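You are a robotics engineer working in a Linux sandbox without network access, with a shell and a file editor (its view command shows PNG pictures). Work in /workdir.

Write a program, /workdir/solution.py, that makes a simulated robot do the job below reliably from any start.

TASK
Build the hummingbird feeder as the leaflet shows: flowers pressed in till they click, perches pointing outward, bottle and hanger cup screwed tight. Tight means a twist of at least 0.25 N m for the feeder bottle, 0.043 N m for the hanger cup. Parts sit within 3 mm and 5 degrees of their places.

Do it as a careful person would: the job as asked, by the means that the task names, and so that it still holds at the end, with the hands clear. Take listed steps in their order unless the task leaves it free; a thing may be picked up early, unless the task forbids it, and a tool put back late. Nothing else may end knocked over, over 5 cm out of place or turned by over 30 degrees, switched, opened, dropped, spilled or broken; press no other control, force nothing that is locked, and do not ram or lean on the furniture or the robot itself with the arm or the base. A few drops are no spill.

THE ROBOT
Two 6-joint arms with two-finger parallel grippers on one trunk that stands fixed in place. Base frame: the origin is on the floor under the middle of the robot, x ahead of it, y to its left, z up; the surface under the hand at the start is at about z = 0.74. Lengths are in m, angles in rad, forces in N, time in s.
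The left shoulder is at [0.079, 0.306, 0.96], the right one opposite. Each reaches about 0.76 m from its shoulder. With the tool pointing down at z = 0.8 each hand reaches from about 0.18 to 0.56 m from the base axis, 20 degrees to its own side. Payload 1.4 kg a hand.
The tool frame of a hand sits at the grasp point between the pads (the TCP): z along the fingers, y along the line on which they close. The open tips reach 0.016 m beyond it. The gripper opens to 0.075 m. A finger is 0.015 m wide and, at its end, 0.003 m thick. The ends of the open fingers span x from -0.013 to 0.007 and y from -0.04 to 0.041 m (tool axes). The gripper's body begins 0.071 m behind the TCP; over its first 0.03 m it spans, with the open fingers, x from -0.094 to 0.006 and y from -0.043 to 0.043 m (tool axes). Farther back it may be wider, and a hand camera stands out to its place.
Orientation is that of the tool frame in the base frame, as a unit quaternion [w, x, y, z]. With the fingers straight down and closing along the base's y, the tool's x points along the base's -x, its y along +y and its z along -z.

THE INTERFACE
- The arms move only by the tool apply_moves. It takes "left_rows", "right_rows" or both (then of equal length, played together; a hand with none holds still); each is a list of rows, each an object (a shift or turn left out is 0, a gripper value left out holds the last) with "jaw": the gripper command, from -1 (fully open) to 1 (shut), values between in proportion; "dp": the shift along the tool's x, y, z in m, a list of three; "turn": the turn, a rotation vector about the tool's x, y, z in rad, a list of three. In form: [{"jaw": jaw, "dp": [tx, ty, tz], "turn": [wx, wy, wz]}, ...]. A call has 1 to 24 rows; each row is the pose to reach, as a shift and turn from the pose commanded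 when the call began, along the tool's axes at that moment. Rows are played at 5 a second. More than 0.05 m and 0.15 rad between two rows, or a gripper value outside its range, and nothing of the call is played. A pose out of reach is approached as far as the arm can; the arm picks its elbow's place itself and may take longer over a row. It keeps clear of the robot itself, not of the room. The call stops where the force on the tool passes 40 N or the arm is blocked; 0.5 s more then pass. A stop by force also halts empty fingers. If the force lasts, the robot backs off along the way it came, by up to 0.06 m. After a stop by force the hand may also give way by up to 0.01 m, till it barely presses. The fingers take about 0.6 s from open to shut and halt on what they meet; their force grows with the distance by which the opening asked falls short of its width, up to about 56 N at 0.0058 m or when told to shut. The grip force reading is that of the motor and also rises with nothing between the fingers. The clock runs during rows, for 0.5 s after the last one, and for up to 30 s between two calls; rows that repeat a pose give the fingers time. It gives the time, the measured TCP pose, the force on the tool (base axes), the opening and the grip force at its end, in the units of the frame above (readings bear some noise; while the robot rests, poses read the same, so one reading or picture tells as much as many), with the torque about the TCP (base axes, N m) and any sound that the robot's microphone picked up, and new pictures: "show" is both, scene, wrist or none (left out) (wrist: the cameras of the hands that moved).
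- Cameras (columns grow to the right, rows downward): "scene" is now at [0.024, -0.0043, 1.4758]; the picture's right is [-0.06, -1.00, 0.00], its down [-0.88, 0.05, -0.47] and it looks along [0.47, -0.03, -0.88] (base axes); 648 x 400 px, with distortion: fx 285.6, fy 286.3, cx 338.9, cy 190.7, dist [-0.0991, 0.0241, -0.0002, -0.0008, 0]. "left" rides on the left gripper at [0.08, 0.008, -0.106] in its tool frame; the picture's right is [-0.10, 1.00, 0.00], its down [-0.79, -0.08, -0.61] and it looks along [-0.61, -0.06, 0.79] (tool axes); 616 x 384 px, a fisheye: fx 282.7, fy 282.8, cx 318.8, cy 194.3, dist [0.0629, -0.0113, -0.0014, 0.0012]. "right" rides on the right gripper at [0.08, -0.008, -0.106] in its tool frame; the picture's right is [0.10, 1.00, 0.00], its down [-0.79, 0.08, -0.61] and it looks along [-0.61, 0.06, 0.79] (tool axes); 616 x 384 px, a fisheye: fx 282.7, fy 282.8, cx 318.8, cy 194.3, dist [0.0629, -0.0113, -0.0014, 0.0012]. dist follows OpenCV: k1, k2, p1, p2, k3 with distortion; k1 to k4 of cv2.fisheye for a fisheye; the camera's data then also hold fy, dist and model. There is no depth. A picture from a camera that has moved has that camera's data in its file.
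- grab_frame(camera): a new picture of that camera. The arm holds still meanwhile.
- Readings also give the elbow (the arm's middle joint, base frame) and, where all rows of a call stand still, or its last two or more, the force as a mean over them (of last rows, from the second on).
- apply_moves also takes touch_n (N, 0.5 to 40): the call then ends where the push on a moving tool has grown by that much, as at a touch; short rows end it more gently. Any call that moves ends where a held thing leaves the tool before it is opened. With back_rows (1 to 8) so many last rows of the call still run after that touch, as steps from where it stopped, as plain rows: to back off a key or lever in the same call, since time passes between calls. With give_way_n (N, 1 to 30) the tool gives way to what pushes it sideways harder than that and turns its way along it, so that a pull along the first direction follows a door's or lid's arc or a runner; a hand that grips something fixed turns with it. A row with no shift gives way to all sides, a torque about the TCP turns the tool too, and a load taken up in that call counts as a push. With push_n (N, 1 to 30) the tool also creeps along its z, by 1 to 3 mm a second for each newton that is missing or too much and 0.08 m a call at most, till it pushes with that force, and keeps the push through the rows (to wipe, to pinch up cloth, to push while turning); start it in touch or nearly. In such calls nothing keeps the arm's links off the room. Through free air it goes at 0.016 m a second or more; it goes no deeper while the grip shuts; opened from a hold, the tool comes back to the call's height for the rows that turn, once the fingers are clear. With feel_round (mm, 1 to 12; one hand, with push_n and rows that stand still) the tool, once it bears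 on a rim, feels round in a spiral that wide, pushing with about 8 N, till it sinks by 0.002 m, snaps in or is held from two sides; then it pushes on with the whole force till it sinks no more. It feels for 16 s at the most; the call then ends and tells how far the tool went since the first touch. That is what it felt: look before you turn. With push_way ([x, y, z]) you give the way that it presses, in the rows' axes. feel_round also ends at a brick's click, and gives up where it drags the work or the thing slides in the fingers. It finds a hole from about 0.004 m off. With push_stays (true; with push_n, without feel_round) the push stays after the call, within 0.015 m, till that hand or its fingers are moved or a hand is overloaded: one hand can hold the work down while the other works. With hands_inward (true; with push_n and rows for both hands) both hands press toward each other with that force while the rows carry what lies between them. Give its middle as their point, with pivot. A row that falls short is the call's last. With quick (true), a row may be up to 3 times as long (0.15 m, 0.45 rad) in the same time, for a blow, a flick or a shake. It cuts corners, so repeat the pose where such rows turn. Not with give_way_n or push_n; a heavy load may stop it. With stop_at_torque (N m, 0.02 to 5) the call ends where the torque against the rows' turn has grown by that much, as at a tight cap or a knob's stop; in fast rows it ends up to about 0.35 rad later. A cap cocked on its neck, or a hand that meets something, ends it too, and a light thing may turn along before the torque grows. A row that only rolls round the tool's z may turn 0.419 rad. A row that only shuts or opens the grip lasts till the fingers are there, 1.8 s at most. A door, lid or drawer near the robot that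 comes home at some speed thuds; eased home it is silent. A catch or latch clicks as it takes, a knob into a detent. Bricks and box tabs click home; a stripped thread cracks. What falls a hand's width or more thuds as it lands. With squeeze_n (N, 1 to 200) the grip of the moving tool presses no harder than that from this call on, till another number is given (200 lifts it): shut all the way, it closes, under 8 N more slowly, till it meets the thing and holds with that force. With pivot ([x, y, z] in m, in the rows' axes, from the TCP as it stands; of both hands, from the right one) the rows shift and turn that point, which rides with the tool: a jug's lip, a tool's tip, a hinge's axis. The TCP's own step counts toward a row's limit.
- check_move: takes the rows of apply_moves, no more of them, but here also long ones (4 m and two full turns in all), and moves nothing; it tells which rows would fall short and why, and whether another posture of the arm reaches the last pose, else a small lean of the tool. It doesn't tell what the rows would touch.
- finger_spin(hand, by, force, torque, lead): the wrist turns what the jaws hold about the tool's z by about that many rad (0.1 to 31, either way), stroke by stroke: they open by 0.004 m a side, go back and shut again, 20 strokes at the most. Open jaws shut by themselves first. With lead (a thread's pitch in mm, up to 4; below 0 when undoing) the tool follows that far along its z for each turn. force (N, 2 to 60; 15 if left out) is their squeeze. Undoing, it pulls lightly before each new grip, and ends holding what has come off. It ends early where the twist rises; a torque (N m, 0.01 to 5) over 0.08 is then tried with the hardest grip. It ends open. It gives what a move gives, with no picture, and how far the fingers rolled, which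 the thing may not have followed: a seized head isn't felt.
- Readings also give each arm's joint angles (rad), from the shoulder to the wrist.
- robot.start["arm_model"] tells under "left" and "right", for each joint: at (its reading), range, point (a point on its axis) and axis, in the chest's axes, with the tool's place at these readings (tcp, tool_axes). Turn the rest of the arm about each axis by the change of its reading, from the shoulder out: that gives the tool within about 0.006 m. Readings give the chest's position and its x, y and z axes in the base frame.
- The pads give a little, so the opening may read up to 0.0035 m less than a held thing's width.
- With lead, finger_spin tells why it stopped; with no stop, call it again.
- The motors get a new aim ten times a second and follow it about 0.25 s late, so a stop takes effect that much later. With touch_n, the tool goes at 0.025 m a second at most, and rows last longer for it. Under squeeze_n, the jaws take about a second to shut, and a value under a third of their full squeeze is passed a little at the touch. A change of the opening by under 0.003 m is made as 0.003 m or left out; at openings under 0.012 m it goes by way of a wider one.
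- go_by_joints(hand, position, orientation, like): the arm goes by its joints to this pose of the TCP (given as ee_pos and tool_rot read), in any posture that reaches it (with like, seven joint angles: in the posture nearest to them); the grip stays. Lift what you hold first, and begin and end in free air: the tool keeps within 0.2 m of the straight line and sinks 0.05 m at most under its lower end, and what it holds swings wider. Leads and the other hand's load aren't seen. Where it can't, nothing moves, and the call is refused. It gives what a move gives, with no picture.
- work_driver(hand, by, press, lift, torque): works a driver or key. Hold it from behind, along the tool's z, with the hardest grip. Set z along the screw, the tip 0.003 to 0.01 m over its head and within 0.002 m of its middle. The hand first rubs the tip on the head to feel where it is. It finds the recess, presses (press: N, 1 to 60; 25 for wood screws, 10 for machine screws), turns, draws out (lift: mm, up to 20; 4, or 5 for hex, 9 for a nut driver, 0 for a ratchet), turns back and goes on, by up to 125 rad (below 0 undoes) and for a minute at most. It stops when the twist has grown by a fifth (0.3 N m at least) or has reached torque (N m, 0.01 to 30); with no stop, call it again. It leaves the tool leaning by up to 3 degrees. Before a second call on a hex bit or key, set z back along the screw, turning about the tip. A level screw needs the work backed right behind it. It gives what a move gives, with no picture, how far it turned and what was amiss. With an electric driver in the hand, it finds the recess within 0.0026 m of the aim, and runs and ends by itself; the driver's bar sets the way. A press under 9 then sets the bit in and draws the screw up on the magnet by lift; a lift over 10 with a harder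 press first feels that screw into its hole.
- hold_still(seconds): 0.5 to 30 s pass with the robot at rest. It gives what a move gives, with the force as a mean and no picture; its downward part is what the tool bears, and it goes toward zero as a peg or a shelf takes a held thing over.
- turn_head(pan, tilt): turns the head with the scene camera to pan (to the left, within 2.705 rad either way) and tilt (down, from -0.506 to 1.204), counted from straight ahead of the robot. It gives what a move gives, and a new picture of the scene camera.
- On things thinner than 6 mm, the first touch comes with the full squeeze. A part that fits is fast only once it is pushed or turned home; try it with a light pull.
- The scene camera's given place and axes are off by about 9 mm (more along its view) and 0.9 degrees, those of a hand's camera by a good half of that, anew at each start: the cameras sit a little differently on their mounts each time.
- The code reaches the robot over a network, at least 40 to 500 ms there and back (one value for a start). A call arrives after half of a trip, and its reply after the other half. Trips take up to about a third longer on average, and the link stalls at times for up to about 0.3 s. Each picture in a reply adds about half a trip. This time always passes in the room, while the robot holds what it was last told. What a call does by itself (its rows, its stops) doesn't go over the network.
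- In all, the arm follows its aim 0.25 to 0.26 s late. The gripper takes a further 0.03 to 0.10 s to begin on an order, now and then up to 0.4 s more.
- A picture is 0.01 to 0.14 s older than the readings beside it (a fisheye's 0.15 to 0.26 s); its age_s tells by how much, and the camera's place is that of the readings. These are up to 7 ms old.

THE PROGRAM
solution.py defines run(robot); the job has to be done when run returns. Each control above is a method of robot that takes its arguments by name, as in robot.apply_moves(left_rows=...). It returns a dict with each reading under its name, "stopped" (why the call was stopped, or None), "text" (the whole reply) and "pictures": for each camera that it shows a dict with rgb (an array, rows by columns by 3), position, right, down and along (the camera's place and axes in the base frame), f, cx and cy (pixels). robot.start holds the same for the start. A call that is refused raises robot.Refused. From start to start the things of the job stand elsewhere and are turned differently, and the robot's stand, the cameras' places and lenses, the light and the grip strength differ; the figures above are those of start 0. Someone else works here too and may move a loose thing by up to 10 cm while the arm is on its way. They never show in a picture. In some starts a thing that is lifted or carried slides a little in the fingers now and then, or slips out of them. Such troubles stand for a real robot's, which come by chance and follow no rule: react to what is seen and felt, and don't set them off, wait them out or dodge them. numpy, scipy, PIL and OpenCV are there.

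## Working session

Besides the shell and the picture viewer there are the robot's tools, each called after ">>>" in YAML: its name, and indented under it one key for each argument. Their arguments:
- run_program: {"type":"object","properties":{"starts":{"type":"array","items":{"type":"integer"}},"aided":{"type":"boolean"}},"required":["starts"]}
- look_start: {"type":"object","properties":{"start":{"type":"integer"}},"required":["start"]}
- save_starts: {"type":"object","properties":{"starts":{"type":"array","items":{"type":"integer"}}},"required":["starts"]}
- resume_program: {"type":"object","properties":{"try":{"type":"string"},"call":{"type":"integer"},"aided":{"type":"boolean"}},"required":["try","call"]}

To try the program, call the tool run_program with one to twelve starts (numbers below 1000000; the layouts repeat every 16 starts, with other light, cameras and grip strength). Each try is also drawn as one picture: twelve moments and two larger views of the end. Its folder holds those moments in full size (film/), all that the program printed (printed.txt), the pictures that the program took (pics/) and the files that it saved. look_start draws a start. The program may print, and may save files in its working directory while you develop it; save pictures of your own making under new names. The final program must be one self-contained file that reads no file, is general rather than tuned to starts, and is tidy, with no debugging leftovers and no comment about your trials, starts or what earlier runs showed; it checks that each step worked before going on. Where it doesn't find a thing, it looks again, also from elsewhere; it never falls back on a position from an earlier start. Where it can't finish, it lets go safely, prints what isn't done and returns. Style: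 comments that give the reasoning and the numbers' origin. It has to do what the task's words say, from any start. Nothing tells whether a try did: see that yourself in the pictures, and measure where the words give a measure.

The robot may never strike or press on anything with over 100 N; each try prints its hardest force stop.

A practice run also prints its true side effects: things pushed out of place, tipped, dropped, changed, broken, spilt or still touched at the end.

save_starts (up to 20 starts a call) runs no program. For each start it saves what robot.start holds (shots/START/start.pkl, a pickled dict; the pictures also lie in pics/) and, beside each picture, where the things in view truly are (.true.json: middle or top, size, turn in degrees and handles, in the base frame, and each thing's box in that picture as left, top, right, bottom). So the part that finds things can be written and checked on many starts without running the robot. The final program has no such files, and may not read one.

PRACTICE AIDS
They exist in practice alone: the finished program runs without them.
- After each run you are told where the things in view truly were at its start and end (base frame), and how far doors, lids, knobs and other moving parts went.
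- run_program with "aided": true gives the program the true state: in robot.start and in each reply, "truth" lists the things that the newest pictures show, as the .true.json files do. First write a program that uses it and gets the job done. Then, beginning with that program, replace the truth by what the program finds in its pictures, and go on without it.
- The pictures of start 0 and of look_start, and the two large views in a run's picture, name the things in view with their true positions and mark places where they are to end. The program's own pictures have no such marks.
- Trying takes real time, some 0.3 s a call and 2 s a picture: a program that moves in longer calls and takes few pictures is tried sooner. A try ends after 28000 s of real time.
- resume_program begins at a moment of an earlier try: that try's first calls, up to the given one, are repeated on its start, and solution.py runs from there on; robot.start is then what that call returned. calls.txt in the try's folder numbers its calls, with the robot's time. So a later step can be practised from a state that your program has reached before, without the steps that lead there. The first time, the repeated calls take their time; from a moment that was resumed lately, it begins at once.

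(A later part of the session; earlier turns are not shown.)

```bash
cd /workdir/dev; cat src/90_job.py; cat wrap.py; cat lg.sh win.sh
```

```text
# ---------------------------------------------------------------- the job

# One part to mount.  seats: its poses on the basin that are all the same place.  mouth: the height over the seat at
# which the two first meet.  inside: a height that it only gets to in its hole.  play: how freely it then sits.
# pushes (N): they rise till it clicks, if it is to click.
Step = namedtuple("Step", "name kind seats mouth inside play pushes clicks thread", defaults=((), False, None))
# turns, pitch: from where it catches to its seat.  grip: the hand's height over the table.  facet: the turn between
# equal grips.  twist (N m): what is asked, and twice the reading's noise.  pushes, squeeze (N): for tightening.
Thread = namedtuple("Thread", "turns pitch grip facet twist pushes squeeze")

SNUG = spread(0.25 * MM, 0.015)
COVER_STEPS = [Step("cover", COVER, shift(z=0.026) @ turn(Z, THIRDS), 0.0126, 0.0035,
                    spread((0.6 * MM, 0.6 * MM, 0.2 * MM), (0.003, 0.003, 0.015)), [6])]
FLOWER_STEPS = [Step(f"flower {k + 1}", FLOWER, turn(Z, angle) @ shift(TUBE_CIRCLE * MM, 0, 0.0195) @ turn(Z, circle(12)),
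                     0.0127, 0.007, SNUG, [8, 13, 18, 23, 28, 35], True) for k, angle in enumerate(THIRDS)]
PERCH_STEPS = [Step(f"perch {k + 1}", PERCH, seat[None], 0.018, 0.009, SNUG, [8, 14]) for k, seat in enumerate(PERCH_SEATS)]
BOTTLE_STEPS = [Step("bottle", BOTTLE, shift(z=0.0228) @ turn(Z, circle(12)), 0.0158, 0.0133, spread(0.3 * MM, 0.005),
                     thread=Thread(2.5, 4.3 * MM, 0.135, 45 * DEG, 0.25 + 0.07, [18, 21, 24, 27], 200))]
CUP_STEPS = [Step("hanger cup", CUP, shift(z=0.1588) @ turn(Z, circle(12)), 0.011, 0.008, SNUG,
                  thread=Thread(3, 1.5 * MM, 0.19, 5 * DEG, 0.043 + 0.07, [7, 9, 11], 20))]
# In the leaflet's order, each with how near to a shoulder the basin should stand, and whether it needs room round it.
STAGES = [(COVER_STEPS, 0.48, False), (FLOWER_STEPS, 0.41, True), (PERCH_STEPS, 0.39, True), (BOTTLE_STEPS, 0.41, True), (CUP_STEPS, 0.41, True)]
STEPS = [step for steps, _, _ in STAGES for step in steps]


class Job(Screwing):
    def __init__(self, robot):
        super().__init__(robot)
        self.done, self.doubted = {}, set()

    def loose(self, kind):
        return [thing for thing in self.things if thing.kind is kind and thing not in self.done.values()]

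    def off_seat(self, thing, step):
        """How a part lies from the nearest of a step's seats: how far aside, how much higher, how much turned."""
        pose = inverse(self.basin.pose()) @ thing.pose()
        miss = inverse(step.seats[angle_between(step.seats, pose).argmin()]) @ pose
        any_turn = len(step.seats) > 3
        return np.linalg.norm(miss[:2, 3]), miss[2, 3], np.arccos(min(miss[2, 2], 1)) if any_turn else angle_between(miss, np.eye(4))

    def in_mouth(self, thing, step):
        aside, height, angle = self.off_seat(thing, step)
        return thing.known and thing.kind is step.kind and aside < 3.5 * MM and height < step.inside and angle < 12 * DEG

    def in_place(self, thing, step):
        aside, height, angle = self.off_seat(thing, step)
        return np.hypot(aside, height) < 3 * MM and angle < 5 * DEG

    def anchor(self):
        """Mounted parts sit at their seats, but for their play: a cover that has shifted must not mislead."""
        for step in STEPS:
            thing = self.done.get(step.name)
            if thing:
                seat = step.seats[angle_between(step.seats, thing.value).argmin()]
                if len(step.seats) > 3:
                    seat = seat @ turn(Z, heading(inverse(seat) @ thing.value))
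                thing.put(self.basin, self.basin.pose() @ seat, step.play, SLACK_MOUNTED)
        self.basin.loosen(spread(1 * MM, (0.002, 0.002, 0.02)))

    def leave_on_basin(self, arm, thing):
        """From now on a mishap must not lift the part: the basin would come along."""
        thing.put(self.basin, thing.pose(), spread(1.5 * MM, 0.04), SLACK_MOUNTED)
        arm.held = None

    def recover(self):
        """After a mishap: empty hands, clear of everything, and lost parts marked as such."""
        for arm in self.arms:
            if arm.held and not arm.gripping():
                arm.held.lose()
                arm.held = None
            elif arm.held and any(self.in_mouth(arm.held, step) for step in STEPS):
                self.leave_on_basin(arm, arm.held)
        for arm in sorted(self.arms, key=lambda arm: arm.held is not None):
            if arm.held:
                if self.room(arm, arm.q[None])[0] < 0.5 * ROOM:
                    self.move_clear(arm, ((0, LIFT), (BACK / 2, LIFT / 2), (0, LIFT / 3)))
                self.lay_down(arm)
            else:
                if arm.jaw == 0:
                    self.open_up(arm)
                if self.room(arm, arm.q[None])[0] < 0.5 * ROOM:
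                    self.back_off(arm)

    def fetch(self, steps):
        """Get a part for one of these steps into a hand; gives that arm."""
        things = self.loose(steps[0].kind)
        goals = self.goals(things[0], np.concatenate([step.seats for step in steps]))
        for attempt in range(5):
            pick = self.plan([thing for thing in things if thing.known], goals)
            if pick is None:
                break
            try:
                self.take(pick)
                return pick.arm
            except (Changed, Blocked):
                self.recover()
            except Failed:
                if pick.thing.parent is None:
                    pick.thing.lose()
                raise
        raise Failed(f"there is no way to take and mount a {steps[0].kind.name}")

    def set_in(self, steps):
        """Get the fingers on a part that is in the mouth of a seat; gives the arm, the part and the step."""
        self.left.heard = self.right.heard = ""
        for thing, step in ((thing, step) for step in steps for thing in self.loose(step.kind)):
            if self.in_mouth(thing, step):  # left there by a mishap
                for pick in self.all_picks([thing]):
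                    if thing.kind.grips.mounts[pick.index]:
                        self.grasp(pick)
                        return pick.arm, thing, step
                raise Failed(f"no hand gets at the {thing.kind.name} in its seat")
        thing, seats = self.fetch(steps).held, np.concatenate([step.seats for step in steps])
        for attempt in range(4):
            arm, seat = self.bring(thing, seats)
            step = min(steps, key=lambda step: np.linalg.norm(step.seats[0, :3, 3] - seat[:3, 3]))
            self.anchor()
            try:
                self.insert(arm, step, seat)
                thing.turned = 0.0
                return arm, thing, step
            except Changed:
                pass
            except Blocked:
                self.park(self.other(arm))
                if attempt and len(seats) > 1:
                    seats = seats[(seats != seat).any((1, 2))]
        raise Failed(f"the {thing.kind.name} cannot be brought to its seat")

    def press_home(self, arm, thing, step):
        """Tells whether the part has clicked."""
        arm.glide(shift(z=-max(self.off_seat(thing, step)[1], 0)) @ arm.pose(), 0.003)
        for push in step.pushes:
            if "snap" in arm.heard:
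                break
            if push > thing.kind.squeeze:  # the pads hold about as much as they squeeze
                arm.set_jaw(0, squeeze_n=50)
            arm.press(thing.middle(), -push * Z)
        return "snap" in arm.heard

    def behold(self, thing, watchers):
        """Look at a part on the basin, from other sides if need be; tells whether it was seen."""
        ways = []
        while self.watch(watchers, thing) != {self.basin, thing}:
            if len(ways) == 3:
                return False
            watchers = [self.nearer(thing.middle())]
            self.post(watchers[0], thing.middle(), ways, without=[thing])
            ways.append(unit(thing.middle() - watchers[0].camera.pose()[:3, 3]))
        return True

    def mount(self, steps):
        arm, thing, step = self.set_in(steps)
        self.leave_on_basin(arm, thing)
        # The aims lead far ahead of a pushing hand, and the robot would refuse those that come near its other arm.
        self.park(self.other(arm))
        fast = self.screw(arm, thing, step) if step.thread else self.press_home(arm, thing, step)
        self.open_up(arm)
        self.back_off(arm)
        seen = self.behold(thing, [arm])
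        if not fast:  # a click, or the twist at the thread's end, tells more than any picture
            if not seen:
                thing.lose()
            if not seen or not self.in_place(thing, step):
                raise Failed(f"the {thing.kind.name} is not on its seat")
            if step.clicks and step.name not in self.doubted:
                self.doubted.add(step.name)
                raise Failed(f"the {thing.kind.name} has not clicked")
        self.done[step.name] = thing

    def work_through(self, steps, reach, apron):
        """These steps, in any order among themselves."""
        mishaps, ready = 0, False
        while True:
            left = [step for step in steps if step.name not in self.done]
            if not left:
                return
            try:
                if not ready:
                    self.recover()
                    self.search([thing for thing in self.things if mishaps == 0 and not self.done or thing.kind.colour != BOARD])
                    self.bring_near(reach, apron)
                    ready = True
                self.mount(left)
                mishaps, self.shunned = 0, ()
            except Failed as mishap:
                print(f"Trying again: {mishap}.")
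                mishaps, ready = mishaps + 1, False
                if mishaps == 12:
                    raise
                if mishaps % 3 == 0:
                    self.shunned += (self.basin.pose(),)

    def check_perches(self):
        """They alone sit loosely, so they may have come out since."""
        self.anchor()
        for step in PERCH_STEPS:
            thing = self.done[step.name]
            if not self.behold(thing, []):
                thing.lose()
            if not thing.known or not self.in_place(thing, step):
                del self.done[step.name]

    def build(self):
        self.calibrate()
        for stage in STAGES:
            self.work_through(*stage)
        self.check_perches()
        self.work_through(*STAGES[2])

    def stand_clear(self):
        for _ in range(3):
            try:
                self.recover()
                return self.park(*self.arms)
            except Failed as mishap:
                print(f"Trying again: {mishap}.")


def run(robot):
    job = Job(robot)
    try:
        job.build()
    except Failed as mishap:
        print(f"Giving up: {mishap}.")
    job.stand_clear()
    undone = [step.name for step in STEPS if step.name not in job.done]
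    print("Not done: " + ", ".join(undone) + "." if undone else "The feeder is built.")
"""dev wrapper: logging, overlays, checkpoints"""
import sys,os,time,pickle,traceback,importlib
sys.path.insert(0,'/workdir/dev')
import build, numpy as np, cv2
import sol
from sol import *
np.set_printoptions(precision=3,suppress=True,linewidth=200)
LOG=open('log.txt','a')
TIM=open('times.txt','a')
def log(*a): print(*a,file=LOG,flush=True)
class Proxy:
    def __init__(s,r): s.r=r;s.n=0;s.start=r.start;s.Refused=r.Refused;s.last=r.start;s.t=0
    def __getattr__(s,k):
        f=getattr(s.r,k)
        def g(**kw):
            s.n+=1;t0=time.time();ts=s.t
            try: r=f(**kw)
            except s.r.Refused as e:
                log(f'[{s.n}] REFUSED',k,e);raise
            if 'time_s' in r: s.t=r['time_s'];s.last=r
            print(s.n,k,len(kw.get('left_rows',kw.get('right_rows',()))),'%.2f %.2f %.1f'%(s.t-ts,time.time()-t0,t0),'/'.join(reversed([fr.name for fr in traceback.extract_stack() if fr.filename.endswith('sol.py')])),file=TIM,flush=True)
            extra=[l for l in r.get('text','').split('\n') if l and not l.startswith(('time_s','left_','right_','stops so far','chest','head pan','left joints','right joints'))]
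            if k!='grab_frame' and not (k=='check_move' and 'short' not in r['text']) and (extra or r.get('stopped')): log(f'[{s.n}] {k}:',' | '.join(extra)[:400])
            return r
        return g
P=None;JOB=None
def overlay(view,bodies_own,others,z=None,size=330):
    U=[view.project(view.outline(sh,p,others+bodies_own)[0]) for sh,p in bodies_own]
    U=np.vstack(U)
    if len(U)<3: U=np.array([[0,0],[600,380.]])
    c=(U.min(0)+U.max(0))/2;h=max(np.ptp(U,axis=0).max()/2+14,25);z=size/2/h
    M=np.array([[z,0,size/2-z*c[0]],[0,z,size/2-z*c[1]]])
    im=cv2.warpAffine(np.clip(view.image*1.25,0,255).astype(np.uint8)[:,:,::-1],M,(size,size),flags=cv2.INTER_CUBIC)
    for p in (U@M[:,:2].T+M[:,2]).round().astype(int): cv2.circle(im,tuple(p.tolist()),0,(255,255,0),2 if z>2.5 else 1)
    return im
def save(name,im,text=''):
    os.makedirs('ov',exist_ok=True);cv2.putText(im,f'{name} {text}',(3,12),0,.42,(255,255,255),1);cv2.imwrite(f'ov/{name}.jpg',im)
def nm(t): return t.kind.name.split()[-1 if t.kind is CUP else 0]+(str(JOB.things.index(t)) if t.kind in(FLOWER,PERCH) else 'B' if t.kind.colour==BOARD else '')
def ps(M): return '(%.1f %.1f %.1f | yaw %.1f tilt %.1f)'%(*(M[:3,3]*1e3-[0,0,740]),np.degrees(np.arctan2(M[1,0],M[0,0])),np.degrees(np.arccos(np.clip(M[2,2],-1,1))))
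def tw(t): return '[%.1f %.1f %.1f mm %.1f %.1f %.1f deg]'%(*(t[:3]*1e3),*np.degrees(t[3:]))
FITS=[]
_fi=Fit.__init__
def fi(s,*a): _fi(s,*a);FITS.append(s)
Fit.__init__=fi
def cam(view): return 'S' if view.camera is JOB.head else 'L' if view.camera is JOB.left.camera else 'R'
_ob=Scene.observe
def ob(s,view,thing,reach=0.13):
    FITS.clear();before=inverse(view.camera.pose())@thing.pose();v0=thing.value;t=time.time()
    ok=_ob(s,view,thing,reach)
    after=inverse(view.camera.pose())@thing.pose();d=to_twist(inverse(before)@after)
    sup=' '.join('%.2f'%f.support for f in FITS)
    log(f'[{P.n}] obs {cam(view)} {nm(thing)} {"ok" if ok else "NO"} sup {sup} n {FITS[0].count[1]:.0f} rel {tw(d)} own {np.linalg.norm(v0[:3,3]-thing.value[:3,3])*1e3:.1f} {time.time()-t:.1f}s')
    if reach or not ok:
        fam=s.family(thing);save(f'{P.n:04d}{cam(view)}_{nm(thing)}',overlay(view,[(m.shape,m.pose()) for m in fam],s.bodies(fam)),('ok ' if ok else 'NO ')+'%.2f'%max(f.support for f in FITS))
    return ok
Scene.observe=ob
_sf=Scene.see_fingers
def sf(s,arm,view):
    FITS.clear();b=arm.camera.value;ok=_sf(s,arm,view)
    log(f'[{P.n}] fingers {cam(view)} sup {max(f.support for f in FITS):.2f} cam {tw(to_twist(inverse(b)@arm.camera.value))}')
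    save(f'{P.n:04d}{cam(view)}_fingers',overlay(view,[(fingers_shape(arm.width),arm.pose())],[]));return ok
Scene.see_fingers=sf
J=[]
_ju=Scene.judge
def ju(s,*a):
    r=_ju(s,*a);J.append(r[0]);return r
Scene.judge=ju
_id=Scene.identify
def idn(s,views,place,things):
    J.clear();t=time.time();th=_id(s,views,place,things)
    log(f'[{P.n}] IDENT at {place[:2]} ->',nm(th)+ps(th.pose()) if th else None,np.round(sorted(J)[::-1][:6],2),f'{time.time()-t:.1f}s')
    for k,v in enumerate(views):
        if th: save(f'{P.n:04d}id{k}_{nm(th)}',overlay(v,[(th.shape,th.pose())],s.bodies([th])),'%.2f'%max(J))
        else: save(f'{P.n:04d}id{k}_none',overlay(v,[(things[0].shape,shift(*place))],[]),'%.2f'%max(J))
    return th
Scene.identify=idn
REC=open('rec.pkl','ab')
_up=Scene.update
def up(s,view,nodes,fit):
    if view.camera is not s.head:
        arm=s.left if view.camera is s.left.camera else s.right;own=adjoint(fit.measured[0]);H=own.T@fit.terms[0][0]@own
        pickle.dump(dict(n=P.n,side=arm.side,q=arm.q,aim=arm.aim,play=arm.joints.play,width=arm.width,thing=nm(nodes[0]) if isinstance(nodes[0],Thing) else 'fingers',
            rel=inverse(view.pose)@fit.pose,H=H,sup=fit.support,world=fit.pose,mount=arm.camera.value,parent=nodes[0].parent is not None),REC);REC.flush()
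    _up(s,view,nodes,fit)
Scene.update=up
_F=Failed.__init__
def finit(s,*a):
    _F(s,*a);log(f'[{P.n if P else 0}] FAILED',*a)
    if JOB is not None and isinstance(P,Proxy): os.makedirs('ck',exist_ok=True);dump()
def dump(): Pk(open(f'ck/{P.n}.pkl','wb')).dump({k:v for k,v in JOB.__dict__.items() if k not in('calibrate','choices')})
Failed.__init__=finit
class Pk(pickle.Pickler):
    def persistent_id(s,o):
        if isinstance(o,Proxy): return 'robot'
        return IDS.get(id(o))
class Un(pickle.Unpickler):
    def persistent_load(s,k): return P if k=='robot' else OBJ[k]
OBJ={k:v for k,v in vars(sol).items() if isinstance(v,Kind) or k.startswith('SLACK')}
OBJ.update({f'B{i}':b for i,b in enumerate(BOARDS)});OBJ.update({k+'.shape':v.shape for k,v in list(OBJ.items()) if isinstance(v,Kind)})
IDS={id(v):k for k,v in OBJ.items()}
def checkpoint(tag):
    os.makedirs('ck',exist_ok=True);dump();log(f'[{P.n}] CHECKPOINT {tag} t={P.t:.0f} cpu={time.process_time():.0f}')
def restore(path,cls):
    global JOB
    JOB=cls.__new__(cls);JOB.__dict__.update(Un(open(path,'rb')).load())
    for t in JOB.things: t.failed=[f for f in getattr(t,'failed',[]) if isinstance(f,Pick)]
    for a in JOB.arms:
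        if not hasattr(a,"force"): a.force=np.zeros(3);a.twist=0.
        if not hasattr(a,"grip"): a.grip=None
    if not hasattr(JOB,'mounter'): JOB.mounter=JOB.left
    if not hasattr(JOB,'doubted'): JOB.doubted=set()
    for t in JOB.things: t.turned=getattr(t,'turned',0.)
    return JOB
def begin(robot,cls,resume=None):
    global P,JOB
    P=Proxy(robot)
    if resume:
        P.n=int(os.path.basename(resume)[:-4]);return restore(resume,cls)
    JOB=cls(P);return JOB
def state():
    for t in JOB.things:
        if t.known: log('  ',nm(t),ps(t.pose()),'mid',t.middle())
        else: log('  ',nm(t),'unknown')

_se=Arm.settle
def se(s,held,target,allowed,tries=4):
    n=P.n;m0=to_twist(inverse(s.pose()@held)@target);ok=_se(s,held,target,allowed,tries)
    ok=abs(to_twist(inverse(s.pose()@held)@target)/allowed).max()<1
    log(f'[{P.n}] settle {s.side[0]} {"ok" if ok else "NO"} {P.n-n} {tw(m0)} -> {tw(to_twist(inverse(s.pose()@held)@target))}');return ok
Arm.settle=se
def traced(cls,name,before=None,after=None):
    f=getattr(cls,name)
    def g(s,*a,**k):
        if before: log(f'[{P.n}] >{name}',before(s,*a,**k))
        r=f(s,*a,**k)
        if after: log(f'[{P.n}] <{name}',after(s,r,*a,**k))
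        return r
    setattr(cls,name,g)
def gr(t,k):
    g=t.kind.grips;return f'k{k} w{g.widths[k]*1e3:.0f} at {g.poses[k][:3,3]*1e3} z {g.poses[k][:3,2]}'
traced(Handling,'grasp',lambda s,p:f'{p.arm.side} {nm(p.thing)} {ps(p.thing.pose())} {gr(p.thing,p.index)} open {p.opening*1e3:.0f} tilt {np.degrees(np.arccos(-(p.thing.pose()@p.grip)[2,2])):.0f} c {p.cost:.1f}')
traced(Handling,'take',None,lambda s,r,p:(checkpoint('held0'),f'width {p.arm.width*1e3:.1f} grip off {tw(to_twist(p.thing.value@p.grip))}')[1])
traced(Handling,'hand_over',lambda s,a,k,p:f'{a.side} {gr(a.held,k)} at {ps(a.read_pose(p))}',lambda s,r,a,k,p:f'width {s.other(a).width*1e3:.1f} grip off {tw(to_twist(s.other(a).held.value@s.other(a).held.kind.grips.poses[k]))}')
traced(Handling,'insert',lambda s,a,step,seat:f'{a.side} seat {seat[:3,3]*1e3} basin {ps(s.basin.pose())}')
traced(Handling,'watch',None,lambda s,r,arms,t:f'{len(r)}/{len(arms)} in base {ps(shift(z=.74)@inverse(s.basin.pose())@t.pose())} sd {tw(np.sqrt(np.abs(np.diag(s.doubt(t,s.basin)))))} F {arms and arms[0].force[2]}')
traced(Arm,'press',None,lambda s,r,p,f:f'{f} z {s.pose()[2,3]*1e3-740:.1f} F {P.last[s.side+"_force"]} w {s.width*1e3:.1f}')
FR=open('fr.pkl','ab')
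_pl=Arm.play
def pl(s,aims,**o):
    q0,a0=s.q,s.aim
    try: _pl(s,aims,**o)
    finally: pickle.dump(dict(n=P.n,side=s.side,q0=q0,a0=a0,aims=np.array(aims),q=s.q,held=s.held and s.held.kind.name,F=P.last[s.side+'_force'],M=P.last[s.side+'_moment']),FR);FR.flush()
Arm.play=pl
traced(Handling,'lay_down',lambda s,a:f'{a.side} {nm(a.held)}')
traced(Job,'mount',None,lambda s,r,st:checkpoint('mounted '+list(s.done)[-1]))
traced(Job,'fetch',None,lambda s,r,st:checkpoint('held '+nm(r.held)))
traced(Sliding,'plan_slide',None,lambda s,r,reach,ap:f'{ps(s.basin.pose())} unease {s.unease(s.basin.pose()[None],reach,ap)[0]:.1f} edge {s.edge:.3f} '+(f'-> {ps(r[1][-1])} {s.unease(r[1][-1:],reach,ap)[0]:.1f}' if r else 'none'))

traced(Arm,'take_aim',lambda s:f'{s.side} lag {((s.aim-s.q-s.lead(0))*1e3).round(0)} F {s.force}')
traced(Arm,'load',None,lambda s,r:f'{r}')
traced(Screwing,'sweep',None,lambda s,r,a,h:f'{np.degrees(r)} at {h*1e3:.1f}')
traced(Screwing,'turn_down',None,lambda s,r,a,ang,push:f'{np.degrees(ang):.0f} -> {np.degrees(r):.1f} push {push:.0f} z {s.height_of(a)*1e3:.1f} F {a.force} Mz {a.twist} w {a.width*1e3:.1f}')
traced(Screwing,'screw',lambda s,a,t,st:(checkpoint('screw '+nm(t)),f'{a.side} basin {ps(s.basin.pose())}')[1],lambda s,r,a,t,st:f'{r} turned {np.degrees(t.turned):.0f}')
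traced(Job,'work_through',lambda s,st,*a:(checkpoint('stage '+st[0].name),'')[1])
traced(Planner,'plan',None,lambda s,r,*a:'' if r else 'NONE')
_ip=Job.in_place
def ip(s,t,st):
    a,h,g=s.off_seat(t,st);log(f'[{P.n}] in_place {st.name} aside {a*1e3:.1f} height {h*1e3:.1f} angle {np.degrees(g):.1f}');return _ip(s,t,st)
Job.in_place=ip
def full(robot,ck=None,first=None):
    t0=time.time();job=begin(robot,Job,ck)
    try:
        try:
            if first: first(job)
            if ck: job.calibrate=lambda:None
            job.build()
        except Failed as m: print('Giving up',m)
        job.__dict__.pop('calibrate',None)
        job.stand_clear()
    except Exception:
        log(traceback.format_exc());print('EXC')
    state();print('undone',[s.name for s in STEPS if s.name not in job.done],f'real {time.time()-t0:.0f} cpu {time.process_time():.0f}')

traced(Handling,'plunge',None,lambda s,r,a,st,seat:f'aim {(seat[:3,3]*1e3).round(1)} at {(s.over(a.held,seat)*1e3).round(1)} mouth {st.mouth*1e3:.1f} F {a.force}')
#!/bin/bash
# lg.sh RUN [level]: brief log
f=$(ls -d /workdir/runs/$1* | head -1)/log.txt
if [ "$2" = v ]; then P="XXX"; elif [ "$2" = m ]; then P="settle . ok|obs . .* ok|<fetch|<mount|^   |<plan $|>work"
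elif [ "$2" = s ]; then grep -E "FAILED|IDENT.*None|take_aim|NONE|<screw|in_place|REFUSED|apply_moves: [^h]|Error|CHECKPOINT mounted|plan_slide.*->|lay_down|<load" $f | cut -c1-${W:-150}; exit
else P="settle |obs . .* ok|<fetch|<mount|^   |<watch|<press|fingers [LR] sup|CHECKPOINT held|^  File|IDENT.*B\(|sup 0.00 n 0|<turn_down|<sweep|<plan $|>work"; fi
grep -v -E "$P" $f | cut -c1-${W:-175}
#!/bin/bash
# win.sh RUN from to [pattern to drop]
awk -F'[][]' -v a=$2 -v b=$3 '$2>=a && $2<=b' /workdir/runs/$1/log.txt | grep -v -E "${4:-settle . ok|obs . .* ok|sup 0.00 n 0|<fetch|<mount|<plan $|>work|CHECKPOINT held|<watch|<press|<turn_down|<sweep}" | cut -c1-${W:-170}
```

```bash
cd /workdir; cat tmp/b1.py; ls shots | tr '\n' ' '; cat dev/lay.py; ls runs/046_start72; ls runs/046_start72/pics | head -8
```

```text
import sys; sys.path.insert(0,'/workdir/dev')
from t7 import *
import json,glob
from PIL import Image
def pic(p):
    d=json.load(open(p[:-4]+'.json'));d['rgb']=np.array(Image.open(p).convert('RGB'));return d
def first(run,k=0):
    cks=sorted(glob.glob(run+'/ck/*.pkl'),key=lambda p:int(os.path.basename(p)[:-4]));return restore(cks[k],Job)
if __name__=='__main__':
  ims=[]
  for s in (66,72,74,64):
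    run=f'/workdir/runs/046_start{s}';job=first(run,1)
    p=sorted(glob.glob(run+'/pics/*_scene.png'))[3];P_=pic(p);v=View(P_,job.head,colour_cast(P_['rgb']))
    xs,ys=np.arange(job.edge-.05,job.edge+.4,2*MM),np.arange(-.6,.45,2*MM)
    im=v.from_above(xs,ys,TABLE+.008);lk=likeness(BOARD,im,v.cast)
    ims.append(np.hstack([np.clip(im[::-1,::-1,::-1]*1.2,0,255),np.repeat(np.clip(128+80*lk,0,255)[::-1,::-1,None],3,2)])[:225])
  cv2.imwrite('/workdir/tmp/a.png',np.vstack(ims).astype(np.uint8))
0 1 10 11 12 13 14 15 2 3 4 5 6 7 8 9 import json,cv2,numpy as np
for s in range(16):
    t=json.load(open(f'shots/{s}/pics/000_scene.true.json'))['things']
    o=[]
    for x in t:
        n=x['name'].replace('feeder ','').replace('hanger ','')
        if n in('basin','cover','perch','flower','bottle','cup'): o.append(f"{n[:3]}({x['centre'][0]:.2f},{x['centre'][1]:.2f},z{(x['centre'][2]-.74)*1e3:.0f},y{x['yaw']:.0f},t{x['tilt']})")
        elif n=='bottle rack': o.append(f"rack({x['centre'][0]:.2f},{x['centre'][1]:.2f})")
    print(s,' '.join(o))
calls.txt
ck
film
film.png
fr.pkl
log.txt
ov
pics
printed.txt
rec.pkl
solution.py
times.txt
000_left.json
000_left.png
000_right.json
000_right.png
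000_scene.json
000_scene.png
001_scene.json
001_scene.png
```

```bash
cd /workdir; for s in 64 65 66 67 68 69 70 71 72 73 74 75; do echo == $s; grep -E "^   (bottleB|flowerB|perchB)" runs/046_start$s/log.txt | cut -c1-60; grep -c "IDENT.*None" runs/046_start$s/log.txt; done
```

```text
== 64
   bottleB (428.0 -252.6 -1.6 | yaw -88.5 tilt 0.1) mid [ 0.
   flowerB (548.3 224.8 -0.5 | yaw 91.2 tilt 0.1) mid [0.548
   perchB (557.2 -316.5 -0.6 | yaw -88.5 tilt 0.1) mid [ 0.5
9
== 65
   bottleB (363.1 -219.5 -1.3 | yaw -101.6 tilt 0.1) mid [ 0
   flowerB (507.2 238.8 -1.8 | yaw 80.7 tilt 0.1) mid [0.507
   perchB (514.5 -316.7 -1.0 | yaw -87.8 tilt 0.1) mid [ 0.5
13
== 66
   bottleB unknown
   flowerB (594.3 258.7 -0.9 | yaw 79.6 tilt 0.1) mid [0.594
   perchB (620.9 -297.2 -1.1 | yaw -87.8 tilt 0.1) mid [ 0.6
6
== 67
   bottleB (441.8 -298.3 -0.4 | yaw -85.5 tilt 0.0) mid [ 0.
   flowerB (563.6 181.7 -0.2 | yaw 94.8 tilt 0.1) mid [0.564
   perchB (564.8 -363.9 -0.2 | yaw -87.1 tilt 0.0) mid [ 0.5
2
== 68
   bottleB (478.7 -269.3 0.1 | yaw -90.9 tilt 0.0) mid [ 0.4
   flowerB (619.5 178.0 -0.8 | yaw 88.9 tilt 0.1) mid [0.62 
   perchB (604.7 -338.8 -0.9 | yaw -90.5 tilt 0.1) mid [ 0.6
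2
== 69
   bottleB (309.3 -362.7 -0.8 | yaw -91.1 tilt 0.0) mid [ 0.
   flowerB (457.9 114.9 -0.9 | yaw 92.9 tilt 0.1) mid [0.458
   perchB (437.6 -432.8 -1.3 | yaw -90.9 tilt 0.1) mid [ 0.4
0
== 70
   bottleB (315.9 -270.3 -1.9 | yaw -92.0 tilt 0.2) mid [ 0.
   flowerB (470.0 176.3 -1.2 | yaw 84.0 tilt 0.0) mid [0.47 
   perchB (442.7 -346.6 -1.2 | yaw -91.9 tilt 0.1) mid [ 0.4
2
== 71
   bottleB (435.5 -148.2 -1.9 | yaw -88.7 tilt 0.1) mid [ 0.
   flowerB (552.1 307.6 -1.0 | yaw 91.6 tilt 0.0) mid [0.552
   perchB (565.3 -213.2 0.0 | yaw -89.3 tilt 0.0) mid [ 0.56
5
== 72
   bottleB unknown
   flowerB (389.6 233.8 -1.0 | yaw 83.9 tilt 0.1) mid [0.39 
   perchB (397.5 -273.5 -1.4 | yaw -79.0 tilt 0.1) mid [ 0.3
10
== 73
   bottleB unknown
   flowerB (405.7 135.1 -0.5 | yaw 88.5 tilt 0.1) mid [0.406
   perchB (389.6 -366.0 -0.8 | yaw -89.3 tilt 0.1) mid [ 0.3
8
== 74
   bottleB (192.8 266.2 0.0 | yaw -89.7 tilt 0.0) mid [0.193
   flowerB (498.0 193.6 -1.5 | yaw 90.3 tilt 0.1) mid [0.498
   perchB (495.7 -329.7 -0.8 | yaw -90.0 tilt 0.1) mid [ 0.4
214
== 75
   bottleB (313.2 -161.3 -1.0 | yaw -90.2 tilt 0.0) mid [ 0.
   flowerB (453.1 291.2 -1.2 | yaw 88.8 tilt 0.0) mid [0.453
   perchB (438.8 -237.4 0.7 | yaw -89.4 tilt 0.1) mid [ 0.43
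2
```

```bash
cd /workdir; for s in 66 72 73 74; do echo == $s; grep -E "IDENT" runs/046_start$s/log.txt | head -24 | cut -c1-150; done; python3 dev/lay.py
```

```text
== 66
[57] IDENT at [0.429 0.094] -> cover(429.7 82.8 0.2 | yaw 54.7 tilt 0.1) [0.84 0.83 0.83 0.67 0.65 0.65] 3.8s
[66] IDENT at [ 0.441 -0.203] -> bottle(355.8 -214.1 36.7 | yaw -17.6 tilt 91.6) [0.66 0.64 0.64 0.61 0.6  0.6 ] 6.6s
[73] IDENT at [ 0.468 -0.086] -> cup(473.7 -87.2 22.9 | yaw -74.1 tilt 90.1) [0.83 0.83 0.67 0.66 0.64 0.64] 7.3s
[84] IDENT at [0.555 0.232] -> flower8(547.4 239.2 -1.6 | yaw 18.6 tilt 1.0) [0.83 0.81 0.81 0.49 0.46 0.45] 4.6s
[94] IDENT at [ 0.417 -0.026] -> flower6(416.4 -35.8 -0.8 | yaw 155.2 tilt 0.4) [0.89 0.89 0.87 0.87 0.86 0.86] 5.1s
[104] IDENT at [0.48  0.235] -> flower4(470.0 242.2 -0.8 | yaw -10.5 tilt 1.9) [0.87 0.87 0.87 0.87 0.86 0.86] 5.0s
[112] IDENT at [ 0.645 -0.323] -> perch9(625.1 -334.8 6.3 | yaw 63.0 tilt 11.8) [0.85 0.85 0.84 0.84 0.4  0.37] 5.7s
[119] IDENT at [ 0.627 -0.188] -> perch7(623.4 -202.1 9.0 | yaw 99.7 tilt 47.3) [0.89 0.89 0.88 0.88 0.88 0.88] 8.1s
[126] IDENT at [ 0.426 -0.413] -> perch5(432.6 -408.6 2.9 | yaw -137.9 tilt 36.5) [0.82 0.81 0.81 0.81 0.8  0.8 ] 8.2s
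[133] IDENT at [ 0.624 -0.314] -> perchB(620.6 -297.4 -1.4 | yaw -87.9 tilt 0.1) [0.75 0.75 0.75 0.56 0.56 0.56] 5.0s
[140] IDENT at [0.604 0.242] -> flowerB(594.9 258.9 -0.5 | yaw 79.3 tilt 0.1) [0.82 0.82 0.81 0.46 0.45 0.44] 4.2s
[146] IDENT at [0.291 0.263] -> None [0.44 0.38 0.35 0.35 0.34 0.34] 1.2s
[149] IDENT at [0.291 0.263] -> None [0.33 0.33 0.24 0.22 0.17 0.15] 0.6s
[156] IDENT at [0.291 0.264] -> None [0.19 0.19 0.14 0.13 0.12 0.12] 0.9s
[160] IDENT at [0.291 0.264] -> None [0.25 0.23 0.22 0.15 0.14 0.14] 0.9s
[166] IDENT at [ 0.303 -0.093] -> None [0.3  0.29 0.16 0.16 0.13 0.09] 1.1s
[169] IDENT at [ 0.303 -0.093] -> None [0.27 0.26 0.25 0.23 0.17 0.17] 0.9s
[517] IDENT at [0.426 0.229] -> perch9(415.2 244.2 9.8 | yaw 20.9 tilt 89.9) [0.88 0.88 0.88 0.88 0.88 0.88] 2.9s
[605] IDENT at [0.417 0.247] -> perch9(417.6 266.6 10.3 | yaw -5.5 tilt 89.5) [0.86 0.86 0.86 0.86 0.86 0.86] 4.7s
== 72
[59] IDENT at [0.272 0.175] -> cover(265.7 173.8 -0.2 | yaw 65.3 tilt 0.0) [0.84 0.84 0.84 0.67 0.67 0.64] 2.7s
[70] IDENT at [ 0.173 -0.152] -> None [0.39 0.37 0.35 0.34 0.25 0.22] 2.6s
[74] IDENT at [ 0.173 -0.152] -> bottle(178.4 -252.8 31.5 | yaw -91.3 tilt 89.9) [0.55 0.55 0.55 0.36 0.35 0.32] 7.5s
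[80] IDENT at [ 0.242 -0.212] -> cup(279.5 -205.5 33.8 | yaw -61.4 tilt 89.7) [0.78 0.77 0.77 0.77 0.77 0.77] 8.1s
[86] IDENT at [0.287 0.265] -> flower8(286.2 264.4 -0.6 | yaw -178.6 tilt 1.9) [0.86 0.86 0.86 0.84 0.84 0.84] 3.2s
[92] IDENT at [0.338 0.193] -> flower6(337.2 194.3 24.4 | yaw 79.0 tilt 178.7) [0.78 0.78 0.78 0.77 0.77 0.77] 8.7s
[102] IDENT at [0.182 0.07 ] -> flower4(183.5 76.7 -0.8 | yaw -75.8 tilt 4.3) [0.84 0.83 0.83 0.82 0.81 0.57] 3.5s
[113] IDENT at [ 0.392 -0.236] -> perch9(372.9 -253.0 8.9 | yaw -16.0 tilt 10.4) [0.89 0.88 0.88 0.88 0.88 0.71] 2.3s
[120] IDENT at [ 0.398 -0.188] -> perch7(365.2 -173.0 8.7 | yaw -12.3 tilt 12.2) [0.81 0.81 0.81 0.81 0.8  0.8 ] 12.3s
[129] IDENT at [ 0.251 -0.404] -> perch5(232.0 -421.2 2.0 | yaw 47.4 tilt 35.9) [0.85 0.85 0.85 0.6  0.48 0.47] 10.8s
[136] IDENT at [ 0.41  -0.294] -> None [0.41 0.41 0.4  0.38 0.37 0.36] 9.4s
[140] IDENT at [ 0.41  -0.294] -> perchB(398.2 -273.9 -0.5 | yaw -79.0 tilt 0.1) [0.73 0.73 0.6  0.59 0.46 0.45] 7.4s
[149] IDENT at [0.31  0.166] -> flowerB(389.2 234.6 -0.8 | yaw 83.9 tilt 0.1) [0.59 0.58 0.58 0.47 0.47 0.4 ] 1.8s
[156] IDENT at [0.147 0.418] -> None [0.31 0.3  0.19 0.17 0.14 0.11] 1.9s
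[161] IDENT at [0.147 0.418] -> None [0.3  0.3  0.26 0.25 0.18 0.17] 1.4s
[167] IDENT at [ 0.231 -0.584] -> None [0.16 0.15 0.09 0.08 0.08 0.06] 1.1s
[171] IDENT at [ 0.231 -0.584] -> None [0.22 0.17 0.16 0.1  0.08 0.08] 0.6s
[177] IDENT at [ 0.232 -0.586] -> None [0.1  0.09 0.06 0.05 0.05 0.04] 0.8s
[181] IDENT at [ 0.232 -0.586] -> None [0.17 0.17 0.14 0.14 0.11 0.1 ] 0.6s
[188] IDENT at [ 0.417 -0.15 ] -> None [0.16 0.16 0.16 0.16 0.16 0.12] 0.9s
[191] IDENT at [ 0.417 -0.15 ] -> None [0.44 0.38 0.38 0.3  0.3  0.25] 1.5s
[836] IDENT at [ 0.266 -0.194] -> cup(278.8 -204.7 30.6 | yaw -63.2 tilt 89.4) [0.78 0.77 0.77 0.77 0.77 0.77] 4.5s
[867] IDENT at [ 0.266 -0.194] -> cup(278.8 -204.8 30.8 | yaw -62.6 tilt 89.5) [0.79 0.79 0.79 0.78 0.78 0.78] 3.1s
[917] IDENT at [ 0.266 -0.2  ] -> cup(277.4 -206.8 29.4 | yaw -58.8 tilt 90.0) [0.78 0.78 0.78 0.78 0.78 0.77] 2.7s
== 73
[58] IDENT at [0.259 0.064] -> cover(263.0 70.3 0.1 | yaw 70.1 tilt 0.1) [0.83 0.83 0.82 0.67 0.67 0.66] 1.8s
[68] IDENT at [ 0.199 -0.203] -> bottle(259.4 -200.8 39.9 | yaw -143.8 tilt 96.0) [0.59 0.54 0.53 0.51 0.47 0.47] 4.7s
[79] IDENT at [ 0.232 -0.443] -> cup(208.5 -433.6 23.8 | yaw -113.2 tilt 88.8) [0.8 0.8 0.8 0.8 0.8 0.8] 7.0s
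[87] IDENT at [0.451 0.16 ] -> flower8(448.0 169.0 -0.1 | yaw -179.4 tilt 1.8) [0.62 0.61 0.61 0.61 0.61 0.61] 3.6s
[94] IDENT at [0.412 0.286] -> flower6(406.1 276.3 -1.4 | yaw 23.8 tilt 0.8) [0.84 0.8  0.74 0.66 0.55 0.45] 4.8s
[101] IDENT at [ 0.241 -0.143] -> flower4(237.5 -150.3 -2.1 | yaw 82.6 tilt 2.2) [0.86 0.86 0.86 0.86 0.86 0.77] 1.0s
[109] IDENT at [ 0.322 -0.479] -> perch9(305.3 -486.2 2.5 | yaw 17.7 tilt 36.5) [0.84 0.84 0.84 0.83 0.83 0.83] 3.1s
[116] IDENT at [ 0.415 -0.242] -> perch7(412.5 -250.0 9.6 | yaw -153.2 tilt 36.0) [0.8 0.8 0.8 0.8 0.8 0.8] 11.1s
[123] IDENT at [ 0.316 -0.551] -> perch5(322.8 -559.1 3.1 | yaw 107.1 tilt 37.1) [0.81 0.8  0.8  0.8  0.8  0.8 ] 13.5s
[130] IDENT at [0.402 0.128] -> flowerB(405.4 135.2 -0.1 | yaw 88.5 tilt 0.1) [0.75 0.75 0.75 0.4  0.37 0.37] 14.0s
[137] IDENT at [ 0.398 -0.383] -> perchB(389.6 -364.2 -0.4 | yaw -89.0 tilt 0.0) [0.89 0.89 0.88 0.7  0.7  0.69] 5.4s
[144] IDENT at [ 0.33  -0.354] -> None [0.21 0.17 0.16 0.14 0.13 0.11] 0.7s
[147] IDENT at [ 0.33  -0.354] -> None [0.28 0.26 0.22 0.21 0.2  0.2 ] 2.7s
[153] IDENT at [0.273 0.36 ] -> None [0.24 0.21 0.19 0.19 0.19 0.18] 1.8s
[157] IDENT at [0.273 0.36 ] -> None [0.35 0.3  0.21 0.2  0.2  0.2 ] 0.5s
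[163] IDENT at [ 0.239 -0.611] -> None [0.11 0.1  0.1  0.09 0.07 0.07] 1.3s
[167] IDENT at [ 0.239 -0.611] -> None [0.17 0.17 0.14 0.13 0.12 0.11] 1.3s
[174] IDENT at [0.727 0.444] -> None [0.15 0.15 0.15 0.14 0.13 0.12] 1.5s
[178] IDENT at [0.727 0.444] -> None [0.27 0.27 0.24 0.17 0.15 0.14] 0.6s
[761] IDENT at [ 0.22  -0.161] -> cup(237.4 -174.8 38.9 | yaw -75.5 tilt 127.1) [0.72 0.71 0.71 0.71 0.71 0.71] 2.5s
[795] IDENT at [ 0.334 -0.272] -> cup(320.4 -274.0 6.7 | yaw 48.1 tilt 45.0) [0.8  0.8  0.79 0.79 0.78 0.78] 3.3s
[853] IDENT at [ 0.364 -0.209] -> cup(369.7 -188.1 4.8 | yaw -4.2 tilt 41.9) [0.72 0.71 0.7  0.68 0.68 0.67] 4.4s
== 74
[58] IDENT at [0.294 0.175] -> cover(293.2 178.5 -0.1 | yaw 121.2 tilt 0.1) [0.83 0.83 0.83 0.82 0.82 0.82] 3.7s
[64] IDENT at [ 0.372 -0.293] -> bottle(272.3 -310.0 29.1 | yaw 178.0 tilt 85.7) [0.49 0.47 0.47 0.47 0.4  0.37] 4.3s
[71] IDENT at [ 0.318 -0.377] -> cup(298.7 -352.2 32.8 | yaw 48.4 tilt 90.0) [0.69 0.69 0.68 0.68 0.68 0.66] 9.0s
[78] IDENT at [0.504 0.046] -> flower8(493.9 40.3 -0.7 | yaw 145.0 tilt 0.4) [0.94 0.93 0.93 0.93 0.93 0.93] 4.7s
[84] IDENT at [0.411 0.256] -> flower6(405.1 266.6 -1.4 | yaw -123.9 tilt 1.0) [0.87 0.86 0.86 0.86 0.85 0.84] 2.2s
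[93] IDENT at [ 0.312 -0.071] -> flower4(321.3 -83.1 -0.0 | yaw -92.4 tilt 1.3) [0.81 0.8  0.79 0.79 0.79 0.79] 7.8s
[101] IDENT at [ 0.375 -0.509] -> perch9(355.8 -492.5 3.2 | yaw -34.2 tilt 35.2) [0.87 0.87 0.87 0.86 0.86 0.48] 9.7s
[108] IDENT at [ 0.552 -0.332] -> perch7(546.9 -331.1 6.7 | yaw 109.8 tilt 78.9) [0.82 0.82 0.82 0.81 0.81 0.81] 11.2s
[115] IDENT at [ 0.276 -0.233] -> perch5(283.3 -216.1 1.6 | yaw -117.3 tilt 35.8) [0.75 0.75 0.75 0.74 0.74 0.74] 16.3s
[122] IDENT at [ 0.498 -0.348] -> perchB(496.4 -329.7 -0.2 | yaw -89.7 tilt 0.2) [0.79 0.79 0.79 0.7  0.7  0.7 ] 13.2s
[128] IDENT at [0.508 0.177] -> flowerB(496.9 193.9 -0.8 | yaw 90.8 tilt 0.1) [0.81 0.81 0.81 0.43 0.42 0.42] 3.6s
[138] IDENT at [ 0.195 -0.168] -> None [0.38 0.35 0.3  0.29 0.28 0.28] 1.3s
[141] IDENT at [ 0.195 -0.168] -> None [0.26 0.26 0.25 0.25 0.17 0.16] 2.0s
[147] IDENT at [ 0.203 -0.334] -> None [0.31 0.23 0.19 0.18 0.16 0.15] 3.1s
[150] IDENT at [ 0.203 -0.334] -> None [0.35 0.35 0.34 0.34 0.24 0.22] 1.0s
[156] IDENT at [0.203 0.368] -> None [0.35 0.35 0.33 0.33 0.3  0.28] 1.6s
[160] IDENT at [0.203 0.368] -> None [0.23 0.22 0.22 0.21 0.2  0.16] 1.7s
[167] IDENT at [0.191 0.233] -> None [0.17 0.17 0.16 0.16 0.15 0.15] 0.6s
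[171] IDENT at [0.191 0.233] -> bottleB(192.8 266.2 0.0 | yaw -89.7 tilt 0.0) [0.51 0.51 0.32 0.32 0.14 0.13] 2.2s
[545] IDENT at [ 0.378 -0.29 ] -> bottle(271.6 -306.8 39.7 | yaw -1.6 tilt 91.3) [0.52 0.5  0.5  0.47 0.45 0.45] 3.2s
[569] IDENT at [ 0.375 -0.302] -> bottle(277.1 -308.9 39.0 | yaw -2.9 tilt 91.2) [0.58 0.52 0.51 0.41 0.41 0.38] 3.5s
[604] IDENT at [0.3   0.097] -> None [0.04 0.03 0.03 0.03 0.03 0.03] 1.8s
[608] IDENT at [0.3   0.097] -> None [0.06 0.05 0.05 0.05 0.04 0.04] 2.3s
[645] IDENT at [0.27  0.175] -> None [0.09 0.08 0.07 0.07 0.06 0.03] 2.4s
0 bas(0.50,-0.07,z20,y170,t0) cov(0.43,0.24,z9,y-121,t0) per(0.53,-0.52,z7,y135,t34) per(0.50,-0.24,z14,y57,t90) per(0.44,-0.42,z7,y-76,t34) flo(0.54,0.04,z12,y21,t0) flo(0.58,0.30,z20,y163,t0) flo(0.59,0.15,z12,y-148,t0) bot(0.36,-0.11,z27,y82,t90) cup(0.36,-0.24,z23,y65,t90) rack(0.43,-0.26)
1 bas(0.47,-0.02,z20,y91,t0) cov(0.34,0.17,z9,y26,t0) per(0.54,-0.30,z14,y-51,t43) per(0.36,-0.39,z7,y105,t34) per(0.49,-0.45,z14,y-161,t43) flo(0.48,0.33,z12,y28,t0) flo(0.30,0.04,z12,y-11,t0) flo(0.46,0.18,z12,y105,t0) bot(0.49,-0.15,z28,y-173,t90) cup(0.39,-0.43,z27,y53,t45) rack(0.36,-0.23)
2 bas(0.58,-0.01,z20,y0,t0) cov(0.44,0.08,z9,y-97,t0) per(0.62,-0.19,z11,y97,t46) per(0.63,-0.33,z23,y62,t10) per(0.41,-0.43,z7,y-140,t34) flo(0.48,0.23,z12,y18,t0) flo(0.56,0.23,z12,y167,t0) flo(0.42,-0.04,z12,y5,t0) bot(0.43,-0.24,z35,y72,t90) cup(0.45,-0.10,z23,y179,t90) rack(0.45,-0.25)
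3 bas(0.52,-0.11,z20,y-86,t0) cov(0.44,0.09,z9,y-85,t0) per(0.54,-0.45,z15,y111,t34) per(0.48,-0.55,z7,y-124,t34) per(0.34,-0.28,z7,y-175,t34) flo(0.44,0.19,z12,y-4,t0) flo(0.51,0.29,z12,y-29,t0) flo(0.53,0.20,z12,y-23,t0) bot(0.38,-0.18,z28,y84,t90) cup(0.39,-0.40,z27,y156,t43) rack(0.44,-0.30)
4 bas(0.46,-0.03,z20,y-166,t0) cov(0.46,0.20,z9,y37,t0) per(0.57,-0.30,z11,y-167,t46) per(0.63,-0.20,z11,y-91,t22) per(0.53,-0.39,z7,y23,t34) flo(0.65,0.29,z12,y4,t0) flo(0.60,0.24,z20,y149,t0) flo(0.58,0.31,z12,y-147,t0) bot(0.39,-0.25,z28,y-122,t90) cup(0.55,-0.14,z27,y-135,t43) rack(0.48,-0.26)
5 bas(0.42,-0.17,z20,y-90,t0) cov(0.27,0.07,z9,y124,t0) per(0.44,-0.29,z10,y-40,t32) per(0.39,-0.54,z7,y87,t34) per(0.48,-0.41,z11,y160,t22) flo(0.27,-0.07,z12,y-139,t0) flo(0.50,0.20,z12,y-34,t0) flo(0.39,0.08,z12,y31,t0) bot(0.29,-0.20,z28,y42,t90) cup(0.26,-0.41,z23,y-107,t90) rack(0.33,-0.36)
6 bas(0.42,-0.07,z20,y-90,t0) cov(0.32,0.14,z9,y62,t0) per(0.45,-0.20,z11,y-142,t32) per(0.46,-0.34,z25,y160,t0) per(0.48,-0.53,z7,y-85,t34) flo(0.44,0.03,z12,y78,t0) flo(0.49,0.10,z12,y53,t90) flo(0.25,0.04,z12,y-37,t180) bot(0.24,-0.00,z28,y-73,t90) cup(0.32,-0.42,z23,y-170,t90) rack(0.33,-0.26)
7 bas(0.47,0.03,z20,y-91,t0) cov(0.40,0.31,z9,y-42,t0) per(0.55,-0.13,z15,y151,t34) per(0.55,-0.26,z15,y124,t34) per(0.55,-0.40,z7,y-71,t34) flo(0.47,0.19,z12,y139,t180) flo(0.51,0.36,z12,y28,t0) flo(0.41,0.13,z12,y-102,t0) bot(0.34,-0.26,z28,y66,t90) cup(0.43,-0.30,z23,y86,t90) rack(0.43,-0.16)
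8 bas(0.36,0.01,z20,y-95,t0) cov(0.27,0.18,z9,y-83,t0) per(0.40,-0.25,z23,y-15,t10) per(0.26,-0.40,z7,y49,t34) per(0.39,-0.17,z23,y-13,t10) flo(0.28,0.27,z12,y92,t0) flo(0.34,0.20,z12,y170,t180) flo(0.19,0.08,z12,y134,t0) bot(0.18,-0.17,z28,y-1,t90) cup(0.26,-0.21,z31,y122,t90) rack(0.25,-0.21)
9 bas(0.39,-0.12,z20,y-94,t0) cov(0.27,0.07,z9,y42,t0) per(0.41,-0.26,z15,y-153,t34) per(0.34,-0.54,z7,y109,t34) per(0.34,-0.48,z7,y19,t34) flo(0.41,0.29,z12,y-65,t0) flo(0.45,0.17,z12,y149,t0) flo(0.25,-0.15,z12,y-127,t0) bot(0.21,-0.24,z33,y-100,t97) cup(0.23,-0.46,z23,y-76,t90) rack(0.28,-0.31)
10 bas(0.43,-0.06,z20,y-89,t0) cov(0.31,0.18,z9,y-150,t0) per(0.28,-0.24,z7,y-117,t34) per(0.57,-0.31,z13,y108,t78) per(0.38,-0.50,z7,y-34,t34) flo(0.51,0.04,z12,y-125,t0) flo(0.42,0.26,z12,y-95,t0) flo(0.33,-0.08,z12,y-4,t0) bot(0.36,-0.31,z36,y89,t90) cup(0.33,-0.37,z31,y-132,t90) rack(0.37,-0.30)
11 bas(0.42,0.04,z20,y-79,t0) cov(0.34,0.23,z9,y70,t0) per(0.46,-0.42,z7,y-174,t34) per(0.42,-0.17,z25,y72,t0) per(0.23,-0.10,z7,y139,t34) flo(0.36,0.34,z12,y27,t0) flo(0.31,0.11,z12,y20,t0) flo(0.28,0.05,z12,y66,t0) bot(0.25,-0.20,z28,y-107,t90) cup(0.30,-0.29,z23,y-121,t90) rack(0.33,-0.16)
12 bas(0.58,-0.03,z20,y-93,t0) cov(0.49,0.14,z9,y-96,t0) per(0.43,-0.03,z7,y-175,t34) per(0.64,-0.40,z17,y80,t110) per(0.46,-0.42,z7,y-9,t34) flo(0.39,0.06,z12,y-141,t0) flo(0.49,0.25,z12,y-15,t0) flo(0.54,0.25,z12,y-65,t0) bot(0.38,-0.20,z28,y-79,t90) cup(0.51,-0.28,z31,y106,t90) rack(0.47,-0.24)
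13 bas(0.50,-0.01,z20,y66,t0) cov(0.42,0.23,z9,y110,t0) per(0.57,-0.21,z19,y-179,t7) per(0.51,-0.16,z11,y-27,t22) per(0.53,-0.43,z7,y0,t34) flo(0.60,0.21,z12,y142,t0) flo(0.52,0.37,z12,y150,t0) flo(0.53,0.13,z12,y-28,t0) bot(0.35,-0.38,z28,y-139,t90) cup(0.36,-0.26,z31,y173,t90) rack(0.40,-0.23)
14 bas(0.41,-0.01,z20,y-88,t0) cov(0.31,0.24,z9,y69,t0) per(0.24,-0.10,z7,y125,t34) per(0.45,-0.12,z7,y-2,t34) per(0.46,-0.42,z7,y-155,t34) flo(0.41,0.38,z12,y148,t0) flo(0.24,-0.00,z12,y-133,t0) flo(0.44,0.10,z12,y-146,t0) bot(0.27,-0.30,z32,y-95,t95) cup(0.34,-0.44,z23,y-10,t90) rack(0.35,-0.20)
15 bas(0.50,-0.04,z20,y178,t0) cov(0.42,0.17,z9,y5,t0) per(0.56,-0.26,z25,y180,t0) per(0.54,-0.52,z7,y173,t34) per(0.58,-0.18,z7,y-97,t34) flo(0.52,0.34,z12,y-121,t0) flo(0.59,0.09,z20,y-105,t0) flo(0.46,0.28,z12,y152,t0) bot(0.46,-0.13,z27,y76,t90) cup(0.39,-0.44,z23,y-137,t90) rack(0.43,-0.26)
```

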